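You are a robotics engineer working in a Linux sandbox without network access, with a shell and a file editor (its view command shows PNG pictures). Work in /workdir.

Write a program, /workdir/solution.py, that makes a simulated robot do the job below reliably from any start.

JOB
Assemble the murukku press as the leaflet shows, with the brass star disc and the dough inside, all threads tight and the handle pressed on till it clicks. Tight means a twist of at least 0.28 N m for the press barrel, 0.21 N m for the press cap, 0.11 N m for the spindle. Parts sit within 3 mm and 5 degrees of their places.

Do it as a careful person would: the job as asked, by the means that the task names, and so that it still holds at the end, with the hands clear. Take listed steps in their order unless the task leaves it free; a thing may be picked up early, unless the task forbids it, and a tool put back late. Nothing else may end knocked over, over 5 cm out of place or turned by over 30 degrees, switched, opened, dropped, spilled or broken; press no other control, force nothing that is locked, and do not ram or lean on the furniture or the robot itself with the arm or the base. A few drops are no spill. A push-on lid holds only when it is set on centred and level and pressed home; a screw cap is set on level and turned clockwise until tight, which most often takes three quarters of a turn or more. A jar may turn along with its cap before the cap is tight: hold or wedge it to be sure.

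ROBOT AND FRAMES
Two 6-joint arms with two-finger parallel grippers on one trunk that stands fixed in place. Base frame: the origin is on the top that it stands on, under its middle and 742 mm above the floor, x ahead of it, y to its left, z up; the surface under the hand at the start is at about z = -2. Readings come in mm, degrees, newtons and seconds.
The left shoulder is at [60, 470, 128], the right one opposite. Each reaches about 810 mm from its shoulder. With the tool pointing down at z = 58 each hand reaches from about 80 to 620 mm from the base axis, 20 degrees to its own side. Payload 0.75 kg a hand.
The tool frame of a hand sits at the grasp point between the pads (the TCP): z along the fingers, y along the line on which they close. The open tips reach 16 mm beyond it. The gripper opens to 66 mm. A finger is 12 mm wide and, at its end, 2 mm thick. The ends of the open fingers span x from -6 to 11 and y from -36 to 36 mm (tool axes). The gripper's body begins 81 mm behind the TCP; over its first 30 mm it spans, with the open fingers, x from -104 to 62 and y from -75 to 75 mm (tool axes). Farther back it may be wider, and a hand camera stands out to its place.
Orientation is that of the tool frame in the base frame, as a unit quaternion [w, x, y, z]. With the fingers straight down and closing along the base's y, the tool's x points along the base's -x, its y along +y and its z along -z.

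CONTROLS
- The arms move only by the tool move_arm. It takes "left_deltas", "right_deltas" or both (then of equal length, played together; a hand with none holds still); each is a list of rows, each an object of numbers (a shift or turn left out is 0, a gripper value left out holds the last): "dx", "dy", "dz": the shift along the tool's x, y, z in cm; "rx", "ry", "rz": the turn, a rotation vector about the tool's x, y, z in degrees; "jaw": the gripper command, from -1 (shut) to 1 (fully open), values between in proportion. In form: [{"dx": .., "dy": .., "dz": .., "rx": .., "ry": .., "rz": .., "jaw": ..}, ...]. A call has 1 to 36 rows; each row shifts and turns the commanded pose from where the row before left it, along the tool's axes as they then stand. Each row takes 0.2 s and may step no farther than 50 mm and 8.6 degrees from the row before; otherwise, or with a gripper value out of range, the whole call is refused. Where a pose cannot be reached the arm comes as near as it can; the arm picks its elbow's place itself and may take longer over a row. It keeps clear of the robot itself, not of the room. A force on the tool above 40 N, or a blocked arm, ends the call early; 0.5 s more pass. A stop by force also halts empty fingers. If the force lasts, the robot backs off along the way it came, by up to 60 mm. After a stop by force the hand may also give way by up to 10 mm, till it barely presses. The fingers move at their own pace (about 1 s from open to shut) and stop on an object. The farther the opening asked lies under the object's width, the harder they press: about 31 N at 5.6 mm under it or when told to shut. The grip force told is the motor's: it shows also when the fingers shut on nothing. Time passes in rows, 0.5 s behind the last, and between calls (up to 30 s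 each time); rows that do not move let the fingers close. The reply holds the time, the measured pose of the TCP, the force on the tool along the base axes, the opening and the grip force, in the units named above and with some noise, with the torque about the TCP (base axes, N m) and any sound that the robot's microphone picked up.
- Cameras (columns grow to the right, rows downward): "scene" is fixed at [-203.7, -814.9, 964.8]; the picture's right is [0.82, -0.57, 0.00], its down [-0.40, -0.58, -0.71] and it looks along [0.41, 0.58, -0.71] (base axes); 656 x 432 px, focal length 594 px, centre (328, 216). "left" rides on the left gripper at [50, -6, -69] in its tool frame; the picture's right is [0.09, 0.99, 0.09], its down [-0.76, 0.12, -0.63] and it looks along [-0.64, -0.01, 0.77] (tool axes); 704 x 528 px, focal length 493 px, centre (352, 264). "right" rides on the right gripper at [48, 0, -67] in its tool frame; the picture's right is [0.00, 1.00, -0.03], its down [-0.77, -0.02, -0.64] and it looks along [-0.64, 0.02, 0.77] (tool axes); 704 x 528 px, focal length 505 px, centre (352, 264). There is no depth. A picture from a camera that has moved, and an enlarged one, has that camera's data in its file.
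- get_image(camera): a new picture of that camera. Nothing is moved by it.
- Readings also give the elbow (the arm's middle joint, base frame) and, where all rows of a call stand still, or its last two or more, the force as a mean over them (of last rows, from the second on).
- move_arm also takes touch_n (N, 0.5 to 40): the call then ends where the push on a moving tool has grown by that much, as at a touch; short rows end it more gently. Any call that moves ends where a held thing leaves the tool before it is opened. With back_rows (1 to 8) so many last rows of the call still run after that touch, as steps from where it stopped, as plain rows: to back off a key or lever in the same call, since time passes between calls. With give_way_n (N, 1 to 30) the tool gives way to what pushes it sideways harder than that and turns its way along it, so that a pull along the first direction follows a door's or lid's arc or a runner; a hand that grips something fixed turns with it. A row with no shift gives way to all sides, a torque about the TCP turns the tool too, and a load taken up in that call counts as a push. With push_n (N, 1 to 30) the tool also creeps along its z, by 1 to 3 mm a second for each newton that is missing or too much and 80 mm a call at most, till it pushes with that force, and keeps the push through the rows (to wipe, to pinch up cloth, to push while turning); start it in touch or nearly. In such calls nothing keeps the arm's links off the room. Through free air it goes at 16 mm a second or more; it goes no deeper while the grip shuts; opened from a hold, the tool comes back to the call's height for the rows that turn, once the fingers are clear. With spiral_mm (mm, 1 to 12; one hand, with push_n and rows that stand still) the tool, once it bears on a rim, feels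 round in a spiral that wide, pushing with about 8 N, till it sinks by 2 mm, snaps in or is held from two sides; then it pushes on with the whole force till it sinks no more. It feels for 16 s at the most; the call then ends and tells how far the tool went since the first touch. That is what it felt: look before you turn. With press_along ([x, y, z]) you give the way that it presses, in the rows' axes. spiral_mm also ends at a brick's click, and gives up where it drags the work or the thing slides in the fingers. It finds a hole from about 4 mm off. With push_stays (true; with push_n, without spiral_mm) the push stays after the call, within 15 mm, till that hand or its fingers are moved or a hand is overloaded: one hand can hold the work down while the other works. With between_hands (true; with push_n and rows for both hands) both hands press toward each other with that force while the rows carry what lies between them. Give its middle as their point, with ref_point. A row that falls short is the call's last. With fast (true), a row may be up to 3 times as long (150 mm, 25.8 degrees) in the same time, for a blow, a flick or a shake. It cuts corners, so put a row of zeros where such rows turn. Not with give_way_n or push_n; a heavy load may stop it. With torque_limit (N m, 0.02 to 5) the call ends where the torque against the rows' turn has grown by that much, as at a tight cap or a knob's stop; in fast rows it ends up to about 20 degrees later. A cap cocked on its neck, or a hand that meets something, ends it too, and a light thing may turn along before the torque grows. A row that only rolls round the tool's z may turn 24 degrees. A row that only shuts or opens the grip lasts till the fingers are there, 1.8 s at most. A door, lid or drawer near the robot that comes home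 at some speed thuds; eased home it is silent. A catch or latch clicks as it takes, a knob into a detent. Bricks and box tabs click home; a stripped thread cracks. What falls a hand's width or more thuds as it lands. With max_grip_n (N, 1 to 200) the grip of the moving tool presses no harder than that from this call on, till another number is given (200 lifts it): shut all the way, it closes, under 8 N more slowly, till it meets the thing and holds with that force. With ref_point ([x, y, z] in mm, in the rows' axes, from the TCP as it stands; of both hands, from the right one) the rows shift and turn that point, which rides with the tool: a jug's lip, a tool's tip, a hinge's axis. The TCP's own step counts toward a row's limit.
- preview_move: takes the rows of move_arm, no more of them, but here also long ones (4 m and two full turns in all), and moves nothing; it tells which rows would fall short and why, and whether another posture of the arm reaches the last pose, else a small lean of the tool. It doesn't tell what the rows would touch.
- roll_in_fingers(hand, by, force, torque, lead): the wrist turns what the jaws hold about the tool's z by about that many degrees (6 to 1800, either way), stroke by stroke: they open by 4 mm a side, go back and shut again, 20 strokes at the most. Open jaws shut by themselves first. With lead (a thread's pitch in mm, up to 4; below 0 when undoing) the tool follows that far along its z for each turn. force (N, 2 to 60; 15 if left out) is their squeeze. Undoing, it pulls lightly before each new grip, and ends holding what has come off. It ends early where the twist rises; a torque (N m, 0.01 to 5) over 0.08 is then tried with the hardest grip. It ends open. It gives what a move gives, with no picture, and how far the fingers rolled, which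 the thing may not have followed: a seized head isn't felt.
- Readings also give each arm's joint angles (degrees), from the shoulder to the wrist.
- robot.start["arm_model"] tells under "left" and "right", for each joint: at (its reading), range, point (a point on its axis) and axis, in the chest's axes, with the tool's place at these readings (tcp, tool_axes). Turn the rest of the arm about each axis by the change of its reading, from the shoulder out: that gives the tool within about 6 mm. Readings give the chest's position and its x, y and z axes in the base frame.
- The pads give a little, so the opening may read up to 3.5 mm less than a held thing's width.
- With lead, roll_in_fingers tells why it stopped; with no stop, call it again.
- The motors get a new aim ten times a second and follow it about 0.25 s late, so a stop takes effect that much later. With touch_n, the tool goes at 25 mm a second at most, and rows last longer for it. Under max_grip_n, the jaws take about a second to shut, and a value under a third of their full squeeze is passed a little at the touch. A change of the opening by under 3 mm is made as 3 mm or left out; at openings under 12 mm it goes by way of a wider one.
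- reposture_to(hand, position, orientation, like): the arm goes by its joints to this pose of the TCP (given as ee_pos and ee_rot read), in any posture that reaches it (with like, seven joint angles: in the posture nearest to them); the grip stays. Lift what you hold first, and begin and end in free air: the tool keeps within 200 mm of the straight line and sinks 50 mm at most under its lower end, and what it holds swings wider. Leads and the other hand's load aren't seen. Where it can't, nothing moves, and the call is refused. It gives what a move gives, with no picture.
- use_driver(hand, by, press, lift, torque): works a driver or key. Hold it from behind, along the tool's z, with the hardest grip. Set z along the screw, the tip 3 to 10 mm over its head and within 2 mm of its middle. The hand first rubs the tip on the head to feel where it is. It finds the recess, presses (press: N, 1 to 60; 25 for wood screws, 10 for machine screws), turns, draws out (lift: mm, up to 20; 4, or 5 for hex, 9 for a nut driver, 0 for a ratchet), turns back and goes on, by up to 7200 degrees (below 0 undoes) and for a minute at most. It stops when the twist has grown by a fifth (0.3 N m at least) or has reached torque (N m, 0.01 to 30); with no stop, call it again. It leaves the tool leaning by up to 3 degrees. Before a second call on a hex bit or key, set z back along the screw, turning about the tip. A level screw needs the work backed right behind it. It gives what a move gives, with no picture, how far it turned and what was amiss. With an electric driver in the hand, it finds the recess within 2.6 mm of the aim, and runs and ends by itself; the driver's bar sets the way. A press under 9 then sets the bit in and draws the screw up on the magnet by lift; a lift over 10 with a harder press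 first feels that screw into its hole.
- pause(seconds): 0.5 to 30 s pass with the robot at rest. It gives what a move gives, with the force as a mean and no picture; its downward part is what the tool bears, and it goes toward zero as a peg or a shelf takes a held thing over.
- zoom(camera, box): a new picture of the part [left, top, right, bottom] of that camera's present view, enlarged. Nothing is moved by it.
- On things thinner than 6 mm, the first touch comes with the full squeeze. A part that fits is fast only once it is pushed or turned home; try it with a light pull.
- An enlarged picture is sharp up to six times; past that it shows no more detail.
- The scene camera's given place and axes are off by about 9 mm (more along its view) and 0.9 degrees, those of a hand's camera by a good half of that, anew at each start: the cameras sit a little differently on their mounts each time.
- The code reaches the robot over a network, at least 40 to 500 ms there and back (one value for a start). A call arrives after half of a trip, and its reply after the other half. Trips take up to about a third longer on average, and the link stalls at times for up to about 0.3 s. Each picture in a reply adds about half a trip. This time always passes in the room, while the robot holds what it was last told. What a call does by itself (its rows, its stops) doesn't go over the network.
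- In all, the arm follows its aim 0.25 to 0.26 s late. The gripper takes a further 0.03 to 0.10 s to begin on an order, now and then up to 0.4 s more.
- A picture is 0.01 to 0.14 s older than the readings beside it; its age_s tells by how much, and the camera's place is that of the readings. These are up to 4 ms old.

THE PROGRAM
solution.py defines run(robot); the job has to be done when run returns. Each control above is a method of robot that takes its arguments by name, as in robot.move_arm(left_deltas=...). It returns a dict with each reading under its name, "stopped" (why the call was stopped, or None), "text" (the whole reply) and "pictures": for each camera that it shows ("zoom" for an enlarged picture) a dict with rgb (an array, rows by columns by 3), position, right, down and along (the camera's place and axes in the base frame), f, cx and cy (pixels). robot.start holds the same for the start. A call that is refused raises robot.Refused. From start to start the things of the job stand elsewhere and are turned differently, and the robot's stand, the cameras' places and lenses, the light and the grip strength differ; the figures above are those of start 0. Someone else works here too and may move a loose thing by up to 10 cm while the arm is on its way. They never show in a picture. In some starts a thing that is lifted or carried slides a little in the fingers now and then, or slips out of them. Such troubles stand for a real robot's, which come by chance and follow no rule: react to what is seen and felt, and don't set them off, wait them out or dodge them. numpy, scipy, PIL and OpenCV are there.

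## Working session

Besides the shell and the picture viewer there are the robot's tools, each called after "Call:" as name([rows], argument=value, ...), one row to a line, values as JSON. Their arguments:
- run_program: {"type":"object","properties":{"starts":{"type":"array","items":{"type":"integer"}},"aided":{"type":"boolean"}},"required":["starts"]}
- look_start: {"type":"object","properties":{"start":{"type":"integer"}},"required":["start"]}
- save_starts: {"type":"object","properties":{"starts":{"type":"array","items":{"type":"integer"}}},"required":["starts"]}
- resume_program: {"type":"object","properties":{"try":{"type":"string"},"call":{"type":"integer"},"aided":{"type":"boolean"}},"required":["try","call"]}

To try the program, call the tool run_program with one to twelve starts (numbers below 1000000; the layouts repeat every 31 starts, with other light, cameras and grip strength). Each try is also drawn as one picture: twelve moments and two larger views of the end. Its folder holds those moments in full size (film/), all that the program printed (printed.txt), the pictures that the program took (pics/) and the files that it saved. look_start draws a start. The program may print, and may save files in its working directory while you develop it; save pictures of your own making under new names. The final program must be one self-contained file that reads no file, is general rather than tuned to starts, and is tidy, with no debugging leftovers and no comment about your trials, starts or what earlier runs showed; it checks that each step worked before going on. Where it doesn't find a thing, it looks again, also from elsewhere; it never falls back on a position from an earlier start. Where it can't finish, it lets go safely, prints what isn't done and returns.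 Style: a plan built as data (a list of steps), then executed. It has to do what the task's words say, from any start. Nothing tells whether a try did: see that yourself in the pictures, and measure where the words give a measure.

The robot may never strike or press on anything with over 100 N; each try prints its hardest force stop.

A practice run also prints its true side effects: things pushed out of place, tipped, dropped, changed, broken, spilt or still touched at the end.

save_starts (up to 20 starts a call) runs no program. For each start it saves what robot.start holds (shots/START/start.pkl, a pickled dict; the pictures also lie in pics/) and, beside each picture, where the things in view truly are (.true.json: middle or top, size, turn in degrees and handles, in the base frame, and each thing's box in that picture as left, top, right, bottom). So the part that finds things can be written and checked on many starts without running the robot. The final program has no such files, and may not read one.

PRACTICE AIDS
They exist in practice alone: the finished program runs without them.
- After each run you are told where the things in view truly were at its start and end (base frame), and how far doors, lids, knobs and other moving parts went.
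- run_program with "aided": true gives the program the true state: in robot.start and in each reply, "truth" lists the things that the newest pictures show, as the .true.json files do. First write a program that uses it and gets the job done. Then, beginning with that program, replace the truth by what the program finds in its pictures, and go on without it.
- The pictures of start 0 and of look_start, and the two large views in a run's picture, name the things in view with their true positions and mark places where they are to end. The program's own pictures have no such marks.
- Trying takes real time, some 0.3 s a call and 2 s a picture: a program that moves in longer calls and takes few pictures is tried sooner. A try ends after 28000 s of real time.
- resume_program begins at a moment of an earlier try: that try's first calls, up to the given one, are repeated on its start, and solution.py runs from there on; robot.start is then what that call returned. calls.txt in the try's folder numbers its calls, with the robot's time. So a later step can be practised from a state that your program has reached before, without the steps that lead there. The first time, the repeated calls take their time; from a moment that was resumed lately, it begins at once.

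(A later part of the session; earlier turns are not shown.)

View /workdir/tmp/m.png

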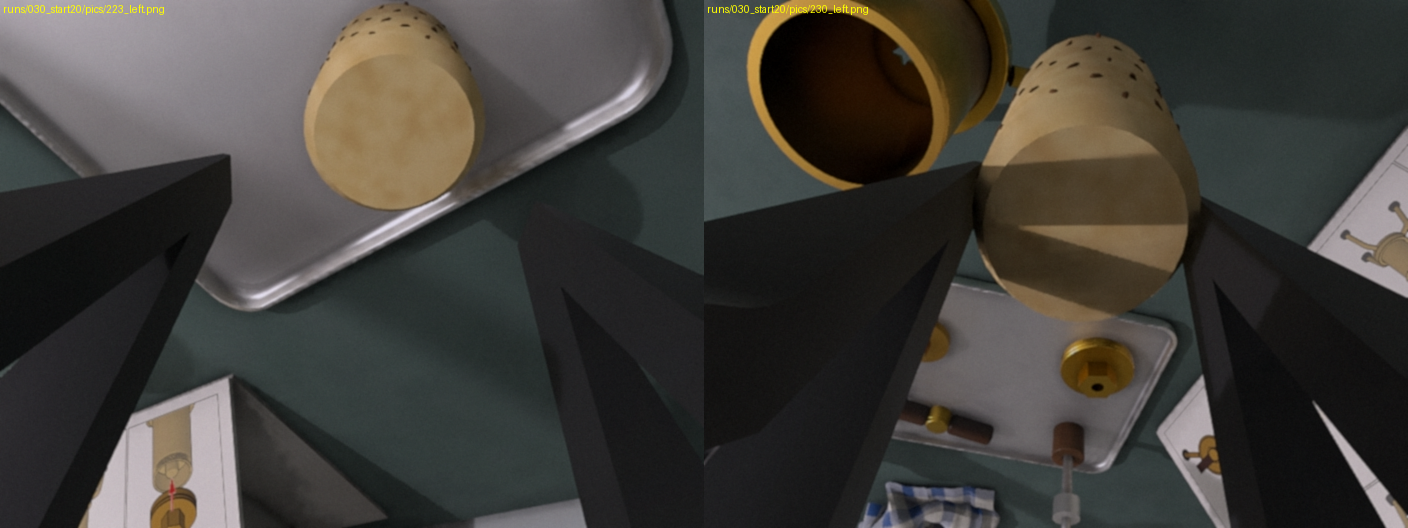

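```bash
cd /workdir && wc -l src/*.py tools/* && cat src/a_head.py src/b_shapes.py src/c_vision.py
```

```text
   120 src/a_head.py
   236 src/b_shapes.py
   231 src/c_vision.py
   396 src/d_arm.py
   199 src/e_world.py
    46 src/f_site.py
   192 src/g_rig.py
   204 src/h_steps.py
    63 src/i_plan.py
    42 src/kin0.py
    90 src/vis0.py
    22 tools/ba0.py
    90 tools/ba1.py
    10 tools/build.py
     7 tools/ck.py
    16 tools/common.py
   135 tools/devtail.py
     4 tools/ed.py
    34 tools/errm.py
    69 tools/fing.py
    13 tools/geo.py
    29 tools/layouts.py
     7 tools/lib.py
    17 tools/montage.py
    31 tools/offline.py
    16 tools/plot.py
    43 tools/shapefit.py
     4 tools/show.sh
    14 tools/stiff.py
     7 tools/truths.py
  2387 total
"""Assemble the murukku press.

The hand cameras find the parts by fitting edge models to their pictures. The
same fits calibrate the arms, whose readings are off by millimetres and degrees.
Lengths are in mm, angles in degrees, poses are 4 x 4 matrices in the base frame.
"""
import re
from contextlib import suppress
from dataclasses import dataclass, field, replace
from functools import cached_property
from itertools import product

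import cv2
import numpy as np
from scipy.spatial.transform import Rotation


class Failure(Exception):
    """A step did not work."""


class Stopped(Failure):
    """The robot ended a move early."""


# ------------------------------------------------------------------ geometry

RAD = np.pi / 180
UP = np.array([0.0, 0.0, 1.0])


def pose(at=(0, 0, 0), turn=(0, 0, 0)):
    T = np.eye(4)
    T[:3, :3] = cv2.Rodrigues(np.asarray(turn, float) * RAD)[0]
    T[:3, 3] = at
    return T


def pose_from_axes(at, axes):
    u, _, v = np.linalg.svd(np.array(axes, float).T)
    T = pose(at)
    T[:3, :3] = u @ v
    return T


def inverse(T):
    return np.linalg.inv(T)


def apply(T, points):
    return np.asarray(points, float) @ T[:3, :3].T + T[:3, 3]


def nudged(T, step):
    """T shifted by step[:3] and turned about its own origin by step[3:]."""
    out = pose(turn=step[3:]) @ T
    out[:3, 3] = T[:3, 3] + step[:3]
    return out


def difference(A, B):
    """The step that nudges B onto A."""
    turn = Rotation.from_matrix(A[:3, :3] @ B[:3, :3].T).as_rotvec(degrees=True)
    return np.r_[A[:3, 3] - B[:3, 3], turn]


def raised(T, height):
    return pose((0, 0, height)) @ T


def at_height(T, height):
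    return raised(T, height - T[2, 3])


def spun(degrees):
    return pose(turn=(0, 0, degrees))


def pointing_down(at, heading):
    """Tool pose with the fingers down and the camera looking along heading."""
    return pose(at, (0, 0, heading)) @ pose(turn=(0, 180, 0))


def bearing(vector):
    return np.arctan2(vector[1], vector[0]) / RAD


def heading_of(tool):
    return bearing(-tool[:3, 0])


def toward(heading):
    return np.array([np.cos(heading * RAD), np.sin(heading * RAD), 0.0])


def wrapped(angle, period=360):
    return (angle + period / 2) % period - period / 2


def tilt_of(T):
    return np.arccos(np.clip(T[2, 2], -1, 1)) / RAD


def unit(v):
    return v / (np.linalg.norm(v, axis=-1, keepdims=True) + 1e-12)


def flat_distance(a, b):
    return float(np.hypot(a[0] - b[0], a[1] - b[1]))


def hinge_steps(axes, points, origin):
    """Columns: how one degree about each hinge nudges a frame at origin."""
    return np.r_[np.cross(axes, origin - points).T * RAD, np.transpose(axes)]


def slide_steps(axes):
    return np.r_[np.transpose(axes), np.zeros((3, len(axes)))]


# -------------------------------------------------------------------- shapes
# A solid gives the edges that it shows to an eye, as (points, tangents), and
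# tells which points it hides from that eye.

SKIN = 0.05


def segment(a, b, count):
    along = (np.arange(count)[:, None] + 0.8) / (count + 0.6)
    return a + along * (b - a), np.tile(unit(b - a), (count, 1))


def rounded(points, one, other, fillet, eye):
    """Where a rounded edge between faces with these normals shows, and if it is a silhouette."""
    facing_one = ((eye - points) * one).sum(1, keepdims=True)
    facing_other = ((eye - points) * other).sum(1, keepdims=True)
    silhouette = facing_one * facing_other < 0
    normal = np.where(silhouette, abs(facing_other) * one + abs(facing_one) * other, one + other)
    return points + fillet * (unit(normal) - one - other), silhouette[:, 0]


class Tube:
    """Upright tube. shows: o/O outer rim below/above, i/I inner rim, s sides."""

    def __init__(self, inner, outer, bottom, top, shows, fillet=0.0, at=(0, 0, 0)):
        self.inner, self.outer, self.bottom, self.top = inner, outer, bottom, top
        self.shows, self.fillet, self.at = shows, fillet, np.array(at, float)

    def edges(self, eye):
        rims = {"o": (self.outer, self.bottom), "O": (self.outer, self.top),
                "i": (self.inner, self.bottom), "I": (self.inner, self.top)}
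        for key, (radius, z) in rims.items():
            if key in self.shows:
                count = 64 if radius > 16 else 28
                angle = (np.arange(count) + 0.5) * 2 * np.pi / count
                out = np.c_[np.cos(angle), np.sin(angle), np.zeros(count)]
                points, tangents = self.at + radius * out + z * UP, np.cross(UP, out)
                if self.fillet and key in "oO":
                    points, silhouette = rounded(points, out, UP if key == "O" else -UP, self.fillet, eye)
                    sharp = silhouette | (self.fillet < 1)
                    points, tangents = points[sharp], tangents[sharp]
                yield points, tangents
        if "s" in self.shows:
            half = np.arccos(min(1, self.outer / (flat_distance(eye, self.at) + 1e-9))) / RAD
            count = 12 if self.top - self.bottom > 24 else 5
            for side in (half, -half):
                foot = self.at + self.outer * toward(bearing(eye - self.at) + side)
                yield segment(foot + self.bottom * UP, foot + self.top * UP, count)

    def hides(self, points, eye):
        start, ray = points - self.at, eye - points
        rise = np.where(abs(ray[:, 2]) < 1e-9, 1e-9, ray[:, 2])
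        skin = SKIN + 0.3 * self.fillet
        a = (self.bottom + skin - start[:, 2]) / rise
        b = (self.top - skin - start[:, 2]) / rise
        enter, leave = np.minimum(a, b).clip(0), np.maximum(a, b).clip(None, 1)
        start, ray = start[:, :2], ray[:, :2]
        nearest = np.clip(-(start * ray).sum(1) / ((ray ** 2).sum(1) + 1e-9), enter, leave)
        radius = [np.linalg.norm(start + t[:, None] * ray, axis=1) for t in (nearest, enter, leave)]
        return ((enter < leave) & (radius[0] < self.outer - skin)
                & (np.maximum(radius[1], radius[2]) > self.inner + SKIN))


class Prism:
    """Upright regular prism with a corner at the given bearing."""

    def __init__(self, sides, radius, bottom, top, corner):
        angles = corner + np.arange(sides) * 360 / sides
        self.corners = np.array([radius * toward(a) for a in angles])
        self.bottom, self.top = bottom * UP, top * UP
        self.normals = np.array([toward(a + 180 / sides) for a in angles] + [UP, -UP])
        self.levels = np.r_[[radius * np.cos(np.pi / sides)] * sides, top, -bottom]

    def edges(self, eye):
        for a, b in zip(self.corners, np.roll(self.corners, 1, 0)):
            yield segment(a + self.top, b + self.top, 5)
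            yield segment(a + self.bottom, b + self.bottom, 5)
            yield segment(a + self.bottom, a + self.top, 3)

    def hides(self, points, eye):
        rate = (eye - points) @ self.normals.T
        t = (self.levels - SKIN - points @ self.normals.T) / np.where(abs(rate) < 1e-9, 1e-9, rate)
        return np.where(rate < 0, t, 0).max(1).clip(0) < np.where(rate >= 0, t, 1).min(1).clip(None, 1)


class Rod:
    """Round bar between two points."""

    def __init__(self, a, b, radius):
        self.a, self.b, self.radius = np.array(a, float), np.array(b, float), radius

    def edges(self, eye):
        side = self.radius * unit(np.cross(self.b - self.a, eye - self.a))
        yield segment(self.a + side, self.b + side, 6)
        yield segment(self.a - side, self.b - side, 6)

    def hides(self, points, eye):
        ray = unit(eye - points)[:, None]
        centres = np.linspace(self.a, self.b, 10)[None] - points[:, None]
        ahead = (centres * ray).sum(2, keepdims=True).clip(0)
        return np.linalg.norm(centres - ahead * ray, axis=2).min(1) < self.radius - 0.2


class Block:
    """Box with rounded edges."""

    def __init__(self, centre, half, fillet):
        self.centre, self.half, self.fillet = np.array(centre, float), np.array(half, float), fillet
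        self.normals = np.r_[np.eye(3), -np.eye(3)]
        self.levels = np.tile(self.half, 2) - 0.3 * fillet + self.normals @ self.centre

    def edges(self, eye):
        for axis, first, second in product(range(3), (1, -1), (1, -1)):
            along, one, other = np.roll(np.eye(3), -axis, 0) * [[1], [first], [second]]
            middle, reach = self.centre + (one + other) * self.half, along * (self.half - self.fillet)
            points, tangents = segment(middle - reach, middle + reach, int(reach.sum() / 2) + 2)
            points, silhouette = rounded(points, one, other, self.fillet, eye)
            yield points[silhouette], tangents[silhouette]

    hides = Prism.hides


class Star:
    """Outline of a six-pointed opening."""

    def __init__(self, centre, outer, inner, point):
        self.corners = np.array([centre + (inner if k % 2 else outer) * toward(point + 30 * k)
                                 for k in range(12)])

    def edges(self, eye):
        following = np.roll(self.corners, 1, 0)
        yield (self.corners + following) / 2, unit(following - self.corners)

    def hides(self, points, eye):
        return np.zeros(len(points), bool)


@dataclass(eq=False)
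class Part:
    """A thing at scale 1, with its origin under its middle."""
    name: str
    round_solids: list
    other_solids: list
    period: float       # it looks the same after this turn; 0 if it is round
    radius: float
    height: float
    rest: float         # height above the table at which it is laid out
    colour: str
    patch: tuple        # radius and height of a circle on it that has this colour

    @cached_property
    def cloud(self):
        """Points all round the part, about 8 mm apart."""
        points = np.concatenate([points for solid in self.round_solids + self.other_solids
                                 for a in range(20, 360, 90) for points, _ in solid.edges(500 * (toward(a) + UP))])
        points = np.r_[[[0, 0, 0], [0, 0, self.height]], points]
        return points[np.unique(np.round(points / (8, 8, 4)), axis=0, return_index=True)[1]]

    def outline(self, eye, only_round=False):
        solids = self.round_solids + ([] if only_round else self.other_solids)
        edges = [edge for solid in solids for edge in solid.edges(eye)]
        points, tangents = (np.concatenate(column) for column in zip(*edges))
        seen = ~self.hides(points, eye)
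        seen &= abs((unit(eye - points) * tangents).sum(1)) < 0.985
        return points[seen], tangents[seen]

    def hides(self, points, eye):
        return np.any([s.hides(points, eye) for s in self.round_solids + self.other_solids], axis=0)


LEGS = (90, 210, 330)
FOOT_CIRCLE, FOOT_RADIUS = 72.1, 10.7

TRIPOD = Part(
    "tripod", [Tube(28.85, 36.05, 61.0, 76.5, "oOI"), Tube(20.95, 28.85, 61.0, 65.25, "iI")],
    [solid for leg in LEGS for solid in (
        Tube(0, FOOT_RADIUS, 0, 7.1, "O", 0.6, FOOT_CIRCLE * toward(leg)),
        Rod(39.7 * toward(leg) + 62.2 * UP, 54.8 * toward(leg) + 55.6 * UP, 4.75),
        Rod(60.3 * toward(leg) + 47 * UP, 70.9 * toward(leg) + 12 * UP, 4.75))],
    120, 36.0, 76.5, 0.0, "brass", (32.5, 76.5))
DISC = Part(
    "star disc", [Tube(0, 27.5, 0, 2.8, "O")],
    [Star(11.5 * toward(a) + 2.8 * UP, 6.8, 3.25, 0) for a in (0, 120, 240)],
    120, 27.5, 2.8, 12.2, "brass", (23.0, 2.8))
BARREL = Part(
    "barrel", [Tube(24.8, 27.95, 0, 85.2, "oOI"), Tube(24.8, 27.5, 10, 75, "s")], [],
    0, 28.0, 85.2, 4.0, "brass", (26.3, 85.2))
DOUGH = Part(
    "dough", [Tube(0, 21.5, 0, 50, "os", 4.6), Tube(0, 18.5, 50, 58.0, "O")], [],
    0, 21.5, 58.0, 4.0, "dough", (12.0, 57.5))
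PISTON = Part(
    "piston", [Tube(0, 24.2, 0, 7.1, "oO"), Tube(0, 8.9, 7.1, 21.9, "oOs")], [],
    0, 24.2, 24.0, 4.0, "brass", (17.0, 7.1))
CAP = Part(
    "cap", [Tube(0, 31.7, 0, 11.5, "oO", 0.7), Tube(5.25, 13.0, 11.5, 27.1, "I")],
    [Prism(6, 16.1, 11.5, 27.1, 30)],
    60, 32.0, 27.1, 4.0, "brass", (24.0, 11.5))
SPINDLE = Part(
    "spindle", [Tube(0, 4.85, 35, 69.2, "s"), Tube(0, 11.8, 69.2, 85.2, "oOs"),
                Tube(0, 3.45, 85.2, 95, "s")], [],
    0, 12.0, 98.0, 4.0, "steel", (8.0, 85.2))
HANDLE = Part(
    "handle", [Tube(0, 10.7, 0, 16.9, "O")],
    [Block((32.9 * end, 0, 9.0), (22.6, 7.5, 9.0), 4.8) for end in (1, -1)],
    180, 56.0, 18.0, 4.0, "brass", (6.0, 17.5))
PARTS = (TRIPOD, DISC, BARREL, DOUGH, PISTON, CAP, SPINDLE, HANDLE)
BARE_SPINDLE = replace(SPINDLE, round_solids=[Tube(0, 4.85, 0, 35, "os"), *SPINDLE.round_solids])

FINGERTIP = np.array([3.2, 0.0, 16.0])      # middle of the fingers' ends, tool frame
FULL_OPENING = 66.0


def finger_section(opening, side, back):
    """Corners of a finger's cross-section so far behind its end, in the tool frame."""
    far, near = -5.0 - 0.361 * back, 5.05 + 0.196 * back
    inner, outer = -0.09 + 0.101 * back, 1.51 + 0.453 * back
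    return FINGERTIP + [[x, side * (opening / 2 + y), -back]
                        for x, y in ((far, inner), (near, inner), (near, outer), (far, outer))]


def finger_outline(opening):
    edges = []
    for side in (1, -1):
        end, root = finger_section(opening, side, 0), finger_section(opening, side, 36)
        edges += [segment(end[0], end[1], 10), segment(end[1], end[2], 2),
                  segment(end[0], root[0], 14), segment(end[2], root[2], 14)]
    return tuple(np.concatenate(column) for column in zip(*edges))


def hand_boxes(opening):
    """Boxes that cover the hand, in the tool frame: least x and y, greatest x, y and z."""
    fingers = [(-9, 12, 11, 16), (-24, 20, 29, -4), (-37, 28, 42, -44)]
    camera, body = (25, -31, 80, 31, -44), (-104, -75, 62, 75, -81)
    return [(a, -opening / 2 - y, b, opening / 2 + y, z) for a, b, y, z in fingers] + [camera, body]


# -------------------------------------------------------------------- vision

OPPONENT = np.array([[1 / 3, 1 / 3, 1 / 3], [0.8, 0, -0.8], [-0.4, 0.8, -0.4]], np.float32)
COLOURS = {                      # ranges of hue (degrees) and saturation
    "brass": ((15, 62), (0.42, 1.0)),
    "dough": ((12, 70), (0.15, 0.66)),
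    "steel": ((0, 360), (0.0, 0.28)),
}
GOOD_FIT = 0.76                  # share of a part's edges that a picture has to show


def sample(image, uv, border=cv2.BORDER_CONSTANT, method=cv2.INTER_LINEAR):
    uv = uv.astype(np.float32)
    return cv2.remap(image, uv[..., 0], uv[..., 1], method, borderMode=border)


class Picture:
    """A camera picture with the best present estimate of the camera's pose."""

    def __init__(self, data):
        self.rgb = np.ascontiguousarray(data["rgb"], np.uint8)
        self.f = float(data["f"])
        self.centre = np.array([data["cx"], data["cy"]], float) - 0.5
        self.camera = pose_from_axes(data["position"], [data["right"], data["down"], data["along"]])
        self.blocked = np.zeros(self.rgb.shape[:2], np.uint8)
        self._edge_maps = {}

    @cached_property
    def channels(self):
        return cv2.GaussianBlur(self.rgb.astype(np.float32), (0, 0), 0.8) @ OPPONENT.T

    @cached_property
    def hsv(self):
        return cv2.cvtColor(cv2.blur(self.rgb, (3, 3)).astype(np.float32) / 255, cv2.COLOR_RGB2HSV)

    @cached_property
    def noise(self):
        step = self.channels[::3, 2::3][:, :200] - self.channels[::3, :-2:3][:, :200]
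        return max(0.4, float(np.median(np.linalg.norm(step, axis=2))) / 2)

    def shed(self):
        """Free the memory of what was derived from the pixels."""
        self._edge_maps = {}
        for name in ("channels", "hsv"):
            vars(self).pop(name, None)

    @property
    def eye(self):
        return self.camera[:3, 3]

    def project(self, points):
        local = (points - self.eye) @ self.camera[:3, :3]
        return self.centre + self.f * local[..., :2] / np.maximum(local[..., 2:], 1)

    def project_edges(self, points, tangents):
        uv = self.project(points)
        along = unit(self.project(points + 0.1 * tangents) - uv)
        return uv, np.c_[along[:, 1], -along[:, 0]]

    def pixels_per_mm(self, point):
        return self.f / max(20.0, (point - self.eye) @ self.camera[:3, 2])

    def edge_gradient(self, points, normals):
        """Pixels that each edge moves along its normal per mm that its point moves."""
        local = (points - self.eye) @ self.camera[:3, :3]
        rate = np.c_[normals, -(normals * local[:, :2]).sum(1) / local[:, 2]]
        return self.f / local[:, 2:] * rate @ self.camera[:3, :3].T

    def shows(self, uv):
        rows, columns = self.blocked.shape
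        ok = np.all((uv > 4) & (uv < (columns - 5, rows - 5)), axis=-1)
        ok[ok] = self.blocked[uv[ok][:, 1].astype(int), uv[ok][:, 0].astype(int)] == 0
        return ok

    def block(self, points):
        """Ignore the pixels behind the convex hull of these points."""
        hull = cv2.convexHull(self.project(points).clip(-20000, 20000).astype(np.int32))
        cv2.fillConvexPoly(self.blocked, hull, 1)
        cv2.polylines(self.blocked, [hull], True, 1, int(self.f / 50))

    def agreement(self, uv, normals, blur):
        """How well edges with these normals fit the picture at uv, from -1 to 1."""
        if blur not in self._edge_maps:
            gx = cv2.Sobel(self.channels, cv2.CV_32F, 1, 0) / 8
            gy = cv2.Sobel(self.channels, cv2.CV_32F, 0, 1) / 8
            weight = (self.blocked == 0) / ((gx * gx + gy * gy).sum(2) + (5 * self.noise) ** 2)
            doubled = np.dstack([(gx * gx - gy * gy).sum(2) * weight, 2 * (gx * gy).sum(2) * weight])
            self._edge_maps[blur] = cv2.GaussianBlur(doubled.astype(np.float32), (0, 0), blur)
        x, y = normals.T
        found = sample(self._edge_maps[blur], uv)
        return found[..., 0] * (x * x - y * y) + found[..., 1] * 2 * x * y

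    def nearest_edges(self, uv, normals, reach):
        """Offset along each normal to the likeliest edge, and whether there is one."""
        steps = np.arange(-reach - 1, reach + 1.01, 0.5)
        across = uv[:, None] + steps[None, :, None] * normals[:, None]
        along = np.c_[-normals[:, 1], normals[:, 0]][:, None]
        strips = [sample(self.channels, across + shift * along, cv2.BORDER_REPLICATE, cv2.INTER_CUBIC)
                  for shift in (-1.5, 0, 1.5)]
        profile = sum(strips) / 3
        slope = np.linalg.norm(profile[:, 2:] - profile[:, :-2], axis=2)
        sideways = np.linalg.norm(strips[2] - strips[0], axis=2)[:, 2:-2] / 3
        before, here, after = slope[:, :-2], slope[:, 1:-1], slope[:, 2:]
        peak = (here >= before) & (here > after) & (here > 2.5 * self.noise) & (here > 1.8 * sideways)
        merit = peak * np.sqrt(here) * np.exp(-0.5 * (steps[2:-2] / (0.7 * reach)) ** 2)
        best = np.arange(len(uv)), merit.argmax(1)
        bend = np.minimum(before[best] - 2 * here[best] + after[best], -1e-6)
        found = merit[best] > 0
        offset = steps[2:-2][best[1]] + 0.25 * (before[best] - after[best]) / bend
        return np.where(found, offset, 0.0), found

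    def has_colour(self, uv, colour):
        hue, saturation, value = np.moveaxis(sample(self.hsv, uv, method=cv2.INTER_NEAREST), -1, 0)
        hues, saturations = COLOURS[colour]
        return ((hue >= hues[0]) & (hue <= hues[1]) & (value > 0.1)
                & (saturation >= saturations[0]) & (saturation <= saturations[1]))


@dataclass(eq=False)
class Sighting:
    """An outline fitted to a picture."""
    picture: Picture
    pose: np.ndarray
    points: np.ndarray      # on the model, at scale 1
    uv: np.ndarray
    normals: np.ndarray
    weights: np.ndarray
    quality: float          # share of the edges in view that were found
    in_view: float          # share of the outline that is in view; a long one counts as whole sooner


def fit_outline(picture, outline, guess, scale, spread, reaches, hidden=None):
    """Fit a pose to the picture's edges; spread is how far it may be from guess."""
    T = guess
    prior = 1 / np.square(spread)
    for reach in reaches:
        points, tangents = outline(apply(inverse(T), picture.eye) / scale)
        placed = apply(T, scale * points)
        uv, normals = picture.project_edges(placed, tangents @ T[:3, :3].T)
        seen = picture.shows(uv)
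        if hidden:
            seen &= ~hidden(placed)
        if seen.sum() < 16:
            return None
        points, uv, normals = points[seen], uv[seen], normals[seen]
        offset, found = picture.nearest_edges(uv, normals, reach)
        uv = uv + offset[:, None] * normals
        slack = max(0.5, reach / 4)
        for _ in range(3):
            placed = apply(T, scale * points)
            miss = ((uv - picture.project(placed)) * normals).sum(1)
            weights = found / (1 + (miss / slack) ** 2) / (2 * slack) ** 2
            rate = picture.edge_gradient(placed, normals)
            jacobian = np.c_[rate, np.cross(placed - T[:3, 3], rate) * RAD]
            T = nudged(T, np.linalg.solve(jacobian.T @ (jacobian * weights[:, None]) + np.diag(prior),
                                          jacobian.T @ (weights * miss) + prior * difference(guess, T)))
    quality = float(np.mean(found & (abs(miss) < 2 * slack)))
    return Sighting(picture, T, points, uv, normals, weights, quality, seen.sum() / min(len(seen), 200))


def fit_part(picture, part, guess, scale, spread, hidden=None):
    """Fit a part that lies within a few mm of guess, at any turn about its axis."""
    density = picture.pixels_per_mm(apply(guess, scale * part.height * UP))
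    fine = max(2.0, 0.7 * density)
    reaches = [max(fine, mm * density) for mm in (4, 3, 2, 1.2, 0, 0)]
    if part.period:
        rough = fit_outline(picture, lambda eye: part.outline(eye, True), guess, scale, spread,
                            reaches[:4], hidden)
        if rough is None:
            return None

        def merit(T):
            points, tangents = part.outline(apply(inverse(T), picture.eye) / scale)
            uv, normals = picture.project_edges(apply(T, scale * points), tangents @ T[:3, :3].T)
            return picture.agreement(uv[None], normals, 1.5).mean()

        guess = max((rough.pose @ spun(a) for a in np.arange(-part.period / 2, part.period / 2, 3)), key=merit)
        reaches = reaches[1:]
    return fit_outline(picture, part.outline, guess, scale, spread, reaches, hidden)


def likely_places(picture, part, guess, scale, radius, count, hidden=None):
    """Level shifts of guess, within radius, at which the picture resembles the part."""
    tile = min(radius, 30.0)
    tiles = np.arange(-np.ceil((radius - tile) / 60), np.ceil((radius - tile) / 60) + 1) * 60
    patch = scale * np.array([part.patch[0] * toward(a) + part.patch[1] * UP for a in range(0, 360, 30)])
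    places = []
    for x, y in product(tiles, tiles):
        T = pose((x, y, 0)) @ guess
        top = apply(T, scale * part.height * UP)
        density = picture.pixels_per_mm(top)
        margin = (tile + (part.radius if count == 1 else 0)) * density
        uv = picture.project(top)
        if np.any(uv < -margin) or np.any(uv > np.array(picture.blocked.shape[::-1]) + margin):
            continue
        blur = 1.5 if density < 2.5 else 3.0
        steps = np.arange(-tile, tile + 0.01, max(0.6, 1.4 * blur / density))
        shifts = np.stack(np.meshgrid(steps, steps, [0.0]), -1).reshape(-1, 1, 3)
        uv = picture.project(apply(T, patch) + shifts)
        in_view = picture.shows(uv)
        coloured = (picture.has_colour(uv, part.colour) & in_view).sum(1)
        shifts = shifts[coloured >= np.maximum(3, 0.7 * in_view.sum(1))]
        if not len(shifts):
            continue
        points, tangents = part.outline(apply(inverse(T), picture.eye) / scale, True)
        points, tangents = apply(T, scale * points), tangents @ T[:3, :3].T
        normals = picture.project_edges(points, tangents)[1]
        merit = picture.agreement(picture.project(points + shifts), normals, blur)
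        merit = (merit * ~hidden(points) if hidden else merit).mean(1)
        places.append((merit.max(), pose(shifts[merit.argmax(), 0]) @ T))
    chosen = []
    for _, T in sorted(places, key=lambda place: -place[0]):
        if len(chosen) < count and all(flat_distance(T[:3, 3], other[:3, 3]) > 8 for other in chosen):
            chosen.append(T)
    return chosen


def fit_camera_mount(picture, told_mount, opening):
    """The camera's pose in the tool frame, from where it sees the fingers."""
    picture.camera = told_mount
    points, tangents = finger_outline(opening)
    normals = picture.project_edges(points, tangents)[1]
    sideways = np.arange(-14, 14.1, 1.0)
    shifts = np.stack(np.meshgrid(sideways, sideways, np.arange(-24, 24.1, 2.0)), -1).reshape(-1, 1, 3)
    shifts = shifts @ told_mount[:3, :3].T
    merit = picture.agreement(picture.project(points + shifts), normals, 3.0).sum(1)
    fit = fit_outline(picture, lambda eye: (points, tangents), pose(shifts[merit.argmax(), 0]), 1.0,
                      (10, 10, 10, 0.5, 0.5, 0.5), (12, 6, 3, 2, 2))
    return inverse(fit.pose) @ told_mount if fit else told_mount
```

```bash
cd /workdir && cat src/d_arm.py
```

```text
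# ---------------------------------------------------------------------- arms

JOINTS = [0, 1, 3, 4, 5, 6]                                     # the readings that are real joints
FRICTION_LAG = np.array([0.10, 0.9, 0.45, 0.15, 0.25, 0.15])    # how far each joint trails its aim
JERK = np.array([0.03, 0.08, 0.06, 0.25, 0.3, 0.15])            # how far each joint may miss a small step
STIFFNESS = np.array([0.75, 4.6, 4.0, 1.36, 0.65, 0.24])        # N m per degree
SHOULDER, ELBOW, PITCH, ROLL = np.eye(6)[[1, 2, 4, 5]]
ROLL_RANGE = 171.0
SPAN = 596.0            # from shoulder to wrist, with the elbow still a little bent
STRETCHED = 62.0        # with the elbow straighter than this, the joints' friction reads as a large force
# Expected size of an arm's errors: joint offsets, base shift and tilt, camera shift and turn.
ERROR_SPREAD = np.array([1.5, 0.5, 0.6, 3, 3, 3, 5, 5, 2, 0.25, 0.25, 0.3, 0.2, 0.3, 0.2, 0.2, 0.2])


@dataclass(frozen=True)
class Grip:
    """How a part is held; lengths on the part are at scale 1."""
    level: float                            # height of the fingers' ends on the part
    width: float
    spare: float                            # how much wider the fingers open round it
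    headings: range = range(0, 360, 15)     # those that suit the part's shape
    ahead: float = 2.5                      # place of the part's axis along the tool's x
    aside: float = 0.0                      # how far beside its axis the part is taken
    force: float = 200.0

    def opening(self, scale):
        return min(FULL_OPENING, scale * self.width + self.spare)

    def fits(self, opening, scale):
        return 0.85 * scale * self.width - 3 < opening < 1.15 * scale * self.width + 1

    def tool_poses(self, placed, scale):
        hand = pointing_down((0, scale * self.aside, scale * self.level), 0) @ pose((-self.ahead, 0, -FINGERTIP[2]))
        return [placed @ spun(heading) @ hand for heading in self.headings]


@dataclass(eq=False)
class Load:
    """A part in the fingers."""
    part: Part
    grip: Grip
    scale: float
    pose: np.ndarray        # in the tool frame
    source: np.ndarray      # where it was taken from

    @property
    def foot(self):
        return self.pose[:3, 3]

    @property
    def cloud(self):
        return apply(self.pose, self.scale * self.part.cloud)

    @property
    def boxes(self):
        """Boxes that cover the part, like those of the hand."""
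        points = self.cloud
        cells = np.unique(np.floor(points[:, :2] / 30), axis=0, return_inverse=True)[1].ravel()
        return [(*points[cells == cell].min(0)[:2], *points[cells == cell].max(0)) for cell in set(cells)]

    def tool_for(self, at, heading):
        """The tool pose that holds the part upright at this point."""
        T = inverse(self.pose)
        return pose(at) @ spun(heading - heading_of(T)) @ T


class Arm:
    """One arm: its calibrated kinematics, and moves that make up for its soft joints."""

    def __init__(self, robot, side):
        self.robot, self.side = robot, side
        model = robot.start["arm_model"][side]
        chest = np.array(robot.start["chest position"], float)
        self.home = np.array(model["at"], float)[JOINTS]
        self.limits = np.array(model["range"], float)[JOINTS]
        self.hinges = np.array(model["point"], float)[JOINTS] + chest
        self.axes = unit(np.array(model["axis"], float)[JOINTS])
        self.home_pose = pose_from_axes(model["tcp"] + chest, model["tool_axes"])
        self.shoulder = self.hinges[1]
        self.wrist = apply(inverse(self.home_pose), self.hinges[4])
        self.handedness = np.sign(self.axes[5] @ self.home_pose[:3, 2])
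        self.errors = np.zeros(len(ERROR_SPREAD))
        self.aim = self.home.copy()     # the joint angles last commanded
        self.commanded = self.home_pose
        self.sag = np.zeros(6)          # how far each joint rests beside its aim
        self.lag = FRICTION_LAG.copy()
        self.stuck = np.zeros(6, bool)
        self.drive = np.zeros(6)        # the way that each joint was last driven
        self.in_turns = False
        self.load = None
        self.clicked = False
        self.take_readings(robot.start)
        picture = Picture(robot.start["pictures"][side])
        self.mount = fit_camera_mount(picture, inverse(self.tool) @ picture.camera, self.opening)

    # kinematics

    def chain(self, q):
        """Tool pose, hinge axes and hinge points at the joint angles q."""
        T, axes, hinges = np.eye(4), [], []
        for axis, hinge, angle in zip(self.axes, self.hinges, q - self.home):
            axes.append(T[:3, :3] @ axis)
            hinges.append(apply(T, hinge))
            turn = pose(turn=axis * angle)
            turn[:3, 3] = hinge - turn[:3, :3] @ hinge
            T = T @ turn
        return T @ self.home_pose, np.array(axes), np.array(hinges)

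    def true_chain(self, q):
        """The same for readings q, corrected by the calibration."""
        foot = self.hinges[0]
        base = pose(foot + self.errors[6:9], (*self.errors[9:11], 0)) @ pose(-foot)
        T, axes, hinges = self.chain(q + self.errors[:6])
        return base @ T, axes @ base[:3, :3].T, apply(base, hinges)

    @property
    def tool(self):
        return self.true_chain(self.q)[0]

    @property
    def rolled(self):
        """How far the wrist stands turned clockwise, seen from above."""
        return self.handedness * self.q[5]

    @property
    def camera_mount(self):
        return pose(FINGERTIP + self.errors[11:14], self.errors[14:17]) @ pose(-FINGERTIP) @ self.mount

    def camera_at(self, q):
        """The camera's pose, and how it is nudged by each of the arm's errors."""
        tool, axes, hinges = self.true_chain(q)
        camera = tool @ self.camera_mount
        eye, tool_axes = camera[:3, 3], tool[:3, :3].T
        return camera, np.hstack([
            hinge_steps(axes, hinges, eye), slide_steps(np.eye(3)), hinge_steps(np.eye(3)[:2], hinges[0], eye),
            slide_steps(tool_axes), hinge_steps(tool_axes, apply(tool, FINGERTIP), eye)])

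    def eased(self, target, point=FINGERTIP):
        """The target, leaned about a point of the tool as far as the arm needs to reach it."""
        axis = toward(self.outward(target[:3, 3]) - 90)
        for lean in np.arange(0, 30, 0.5):
            T = nudged(target @ pose(point), np.r_[0, 0, 0, lean * axis]) @ pose(-point)
            if np.linalg.norm(apply(T, self.wrist) - self.shoulder) < SPAN:
                break
        return T

    def joints_for(self, target, q=None):
        """Readings at which the tool truly is at the eased target; None if it is out of reach."""
        target = self.eased(target)
        if q is None:
            out = self.outward(target[:3, 3])
            q = np.array([out * self.axes[0][2], 15, 80, 0, 85, self.handedness * wrapped(out - heading_of(target))])
        for _ in range(25):
            T, axes, hinges = self.true_chain(q)
            miss = difference(target, T)
            if abs(miss).max() < 1e-3:
                inside = np.all(q > self.limits[:, 0] + (2, 2, 12, 2, 2, 2)) and np.all(q < self.limits[:, 1] - 1.5)
                return q if inside else None
            step = np.linalg.lstsq(hinge_steps(axes, hinges, T[:3, 3]), miss, rcond=None)[0]
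            q = q + step * min(1, 20 / abs(step).max())
        return None

    def reaches(self, target):
        return self.joints_for(target) is not None

    def reach_at(self, height):
        """How far from the shoulder the hand can point down at this height."""
        return np.sqrt(SPAN ** 2 - (height - self.wrist[2] - self.shoulder[2]) ** 2)

    def outward(self, point):
        """The heading at which the wrist is unrolled above this point."""
        return bearing(point - self.shoulder)

    # readings

    def take_readings(self, reply):
        self.reply = reply
        w, x, y, z = self.reading("ee_rot")
        told = pose(self.reading("ee_pos"), Rotation.from_quat([x, y, z, w]).as_rotvec(degrees=True))
        q = self.reading("joint angles")[JOINTS]
        T, axes, hinges = self.chain(q)
        trust = np.array([0.5, 0.5, 0.5, 0.8, 0.8, 0.8])
        rows = np.r_[hinge_steps(axes, hinges, T[:3, 3]) * trust[:, None], np.eye(6)]
        self.q = q + np.linalg.lstsq(rows, np.r_[difference(told, T) * trust, np.zeros(6)], rcond=None)[0]
        self.opening = float(self.reading("opening"))
        self.clicked |= bool(re.search(r"heard:.*(snap|click)", reply["text"]))
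        return reply

    def reading(self, name):
        return np.array(self.reply[f"{self.side}_{name}"], float)

    # moves

    def send(self, rows, **options):
        self.take_readings(self.robot.move_arm(**{f"{self.side}_deltas": rows}, **options))
        if self.reply["stopped"]:
            self.aim, self.commanded, self.drive = self.q.copy(), self.chain(self.q)[0], np.zeros(6)
            raise Stopped(self.reply["stopped"])

    def command(self, aims):
        """Send the joints these aims, one after the other."""
        rows = []
        for aim in aims:
            goal = self.chain(aim)[0]
            step = difference(inverse(self.commanded) @ goal, np.eye(4))
            count = int(max(np.linalg.norm(step[:3]) / 48, np.linalg.norm(step[3:]) / 8.4)) + 1
            for left in range(count, 0, -1):
                rows.append(self.row(difference(inverse(self.commanded) @ goal, np.eye(4)) / left))
        self.aim = aims[-1]
        for first in range(0, len(rows), 36):
            self.send(rows[first:first + 36])

    def row(self, step):
        """A row for this step in the tool's axes, rounded as the robot rounds it."""
        values = np.round(np.r_[step[:3] / 10, step[3:]], 2)
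        self.commanded = self.commanded @ pose(values[:3] * 10, values[3:])
        return dict(zip(("dx", "dy", "dz", "rx", "ry", "rz"), map(float, values)))

    def follow(self, poses, touching=False):
        """Take the tool through the poses, each joint's aim leading it by its friction lag."""
        path = [self.q]
        for T in poses:
            path.append(self.joints_for(T, path[-1]))
            if path[-1] is None:
                raise Failure(f"the {self.side} hand cannot reach {np.round(T[:3, 3])}")
        try:
            self.command([aim for last, q in zip(path, path[1:]) for aim in self.aims_between(last, q)])
        except Stopped as stop:
            if self.in_turns or self.q[2] > STRETCHED or "force" not in str(stop):
                raise
            self.in_turns = True
            self.relax()
            self.follow(poses[np.linalg.norm(path[1:] - self.q, axis=1).argmin():], touching)
            return
        if not touching:
            self.learn(0.8 * np.clip(path[-1] - self.q, -3, 3))

    def aims_between(self, last, q):
        """Aims that drive the joints from last to q. A stretched arm goes slowly, and once its
        friction has been taken for a force, it moves shoulder and elbow in turns."""
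        self.drive = np.clip(self.drive + (q - last) / 0.1, -1, 1)
        lead, bend = self.drive * self.lag, abs(q[2] - last[2])
        if not self.in_turns or q[2] > STRETCHED or lead[1] * lead[2] > 0:
            return np.linspace(last, q, int(bend / np.interp(q[2], (50, 80), (3, 10))) + 2)[1:] - self.sag + lead
        lifting, lowering = (SHOULDER, ELBOW) if q[1] < last[1] else (ELBOW, SHOULDER)
        goals, step = np.linspace(last, q, int(bend / 1.5) + 2, retstep=True)
        lift = lead * (1 - lowering) - step @ lowering * (lowering - PITCH)
        lower = lead * (1 - lifting)
        self.drive = self.drive * (1 - lifting)
        return [goal - self.sag + turn for goal in goals[1:] for turn in (lift, lift, lower, lower)]

    def learn(self, short):
        """From now on lead the joints by so much more, as long as they keep their direction."""
        lag = np.clip(self.lag + 0.5 * short * self.drive, 0.6 * FRICTION_LAG, 1.6 * FRICTION_LAG)
        self.sag -= short - (lag - self.lag) * self.drive
        self.lag = lag

    def line_to(self, target, pace):
        """Poses along a straight move, pace mm apart, with the wrist rolling within its range."""
        start = self.tool
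        goal = self.joints_for(target)
        if goal is None:
            raise Failure(f"the {self.side} hand cannot reach {np.round(target[:3, 3])}")
        roll = self.handedness * (goal[5] - self.q[5])
        step = difference(target @ spun(-roll), start)
        count = int(max(np.linalg.norm(step[:3]) / pace, np.linalg.norm(step[3:] + roll * start[:3, 2]) / 7)) + 1
        shares = np.cumsum(np.r_[0.4, np.ones(count - 1), 0.4, 0.2])
        return [nudged(start, share * step) @ spun(share * roll) for share in shares / shares[-1]]

    def move(self, target, pace=30.0, touching=False):
        self.follow(self.line_to(target, pace), touching)

    def settle(self, target, point=FINGERTIP, within=(0.5, 1.0, 0.8), above=0.0):
        """Bring a point of the tool to its place, within (sideways mm, height mm, degrees).

        With above, it stays that much higher, where the shoulder alone would swing it to its place.
        """
        target = self.eased(target, point)
        care = 1 / np.array([within[0], within[0], within[1], within[2], within[2], 2.0])
        for attempt in range(25):
            T, axes, hinges = self.true_chain(self.q)
            rates = hinge_steps(axes, hinges, apply(T, point))
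            beside_swing = np.diag(care)
            beside_swing[:2, 2] = -care[:2] * rates[:2, 1] / rates[2, 1]
            miss = beside_swing @ difference(target @ pose(point), T @ pose(point))
            miss[2] += care[2] * above
            if max(np.hypot(*miss[:2]), abs(miss[2]), np.hypot(*miss[3:5])) < max(1, attempt / 10):
                return
            if np.any(abs(self.aim + self.sag - self.q) > 2 * FRICTION_LAG + 3 / STIFFNESS.clip(2)):
                break
            self.jog(self.fewest_joints_step(beside_swing @ rates, miss))
        self.relax()

    def jog(self, step):
        """Move some joints a little; one that turns back first takes up its lag."""
        before, way = self.q, np.sign(step)
        drive = np.where(way, way, self.drive.clip(-0.7, 0.7))
        stride = np.where(self.stuck, way * np.maximum(abs(step) / 2, 0.2 * FRICTION_LAG), 0.8 * step)
        change = (drive - self.drive) * self.lag + stride
        self.drive = drive
        self.command([self.aim + change / 2, self.aim + change])
        self.stuck = (self.q - before) * way < np.minimum(0.06, abs(step) / 2)
        self.learn(0.7 * (self.aim - self.q + self.sag - drive * self.lag) * abs(way) * ~self.stuck)

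    @staticmethod
    def fewest_joints_step(rates, miss):
        """A joint step that cancels miss; joints move in jerks, so it spares those it can."""
        jerk = np.square(rates * JERK).sum(0)
        best = np.inf, None
        for used in product((False, True), repeat=6):
            used = np.array(used)
            step = np.zeros(6)
            step[used] = np.linalg.lstsq(rates[:, used], miss, rcond=None)[0]
            left = np.square(rates @ step - miss).sum()
            if left < max(0.6, 0.2 * miss @ miss):
                best = min(best, (left + jerk[used].sum(), step), key=lambda option: option[0])
        return best[1]

    def dip(self, point, depth, force):
        """Lower a point of the tool by the shoulder alone, the elbow braced against what it meets."""
        lever = flat_distance(apply(self.tool, point), self.shoulder)
        drive = SHOULDER + 0.5 * ELBOW
        braced = self.aim + (drive - self.drive) * self.lag
        self.drive = drive
        swing = depth / lever / RAD + force * lever / 1000 / STIFFNESS[1]
        self.command([(self.aim + braced) / 2,
                      *(braced + angle * SHOULDER for angle in np.linspace(0, swing, int(abs(swing) / 0.2) + 2))])

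    def pressing(self, force):
        """How far the aims of shoulder and elbow have to lead for the tool to press down with force."""
        T, axes, hinges = self.true_chain(self.q)
        torques = np.cross(axes, (T[:3, 3] - hinges) / 1000) @ (-force * UP)
        return (torques / STIFFNESS + np.sign(torques) * self.lag) * (SHOULDER + ELBOW)

    def relax(self):
        """Stop pressing on anything."""
        self.drive = np.zeros(6)
        self.command([self.q - self.sag] * 2)

    def roll(self, angle, pace):
        """Turn the wrist alone, clockwise as seen from above."""
        count = int(abs(angle) / pace) + 1
        rows = [self.row(np.r_[np.zeros(5), angle / count]) for _ in range(count)]
        self.aim = self.aim + self.handedness * count * rows[0]["rz"] * ROLL
        self.drive[5] = self.handedness * np.sign(angle)
        self.send(rows)

    def twist(self, seconds=0.0):
        """The wrist's clockwise torque, friction included; as a mean if it is given some time."""
        if seconds:
            self.take_readings(self.robot.pause(seconds=seconds))
        return -float(self.reading("ft_torque") @ self.chain(self.q)[0][:3, 2])

    def set_opening(self, opening, force=200.0):
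        jaw = float(np.clip(2 * opening / FULL_OPENING - 1, -1, 1))
        self.send([{"jaw": jaw}, {"jaw": jaw}], max_grip_n=force)

    # the camera

    def look(self):
        return self.adopt(Picture(self.robot.get_image(camera=self.side)["pictures"][self.side]))

    def first_picture(self):
        return self.adopt(Picture(self.robot.start["pictures"][self.side]))

    def adopt(self, picture):
        """Give a picture the camera's present pose, and mask the fingers out."""
        picture.arm, picture.q, picture.slack = self, self.q.copy(), np.zeros(6)
        picture.camera = self.camera_at(self.q)[0]
        fingers = picture.camera @ inverse(self.mount)
        for side in (1, -1):
            picture.block(apply(fingers, np.r_[finger_section(self.opening, side, 0),
                                               finger_section(self.opening, side, 60)]))
        return picture

    def measure_load(self, picture):
        """Refit the load's pose in the fingers; returns how far its foot has moved."""
        load, spread = self.load, (2, 0.6, 2, 2, 2, 5)
        shape = BARE_SPINDLE if load.part is SPINDLE else load.part
        camera, picture.camera = picture.camera, self.camera_mount
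        best = fit_outline(picture, shape.outline, load.pose, load.scale, spread, (8, 5, 3.5, 3.5))
        for swing, ahead, down in product((0, 7, -7), (0, 5, -5), (0, 5, 10)):
            if best and best.quality > GOOD_FIT + 0.08:
                break
            slide = pose(FINGERTIP + (ahead, 0, down), (0, swing, 0)) @ pose(-FINGERTIP)
            fit = fit_part(picture, shape, slide @ load.pose, load.scale, spread)
            if fit and (best is None or fit.quality > best.quality + 0.03):
                best = fit
        picture.camera = camera
        before = load.foot
        if best and best.quality > GOOD_FIT - 0.04:
            load.pose = best.pose
        picture.block(apply(self.tool, load.cloud))
        return float(np.linalg.norm(load.foot - before))
```

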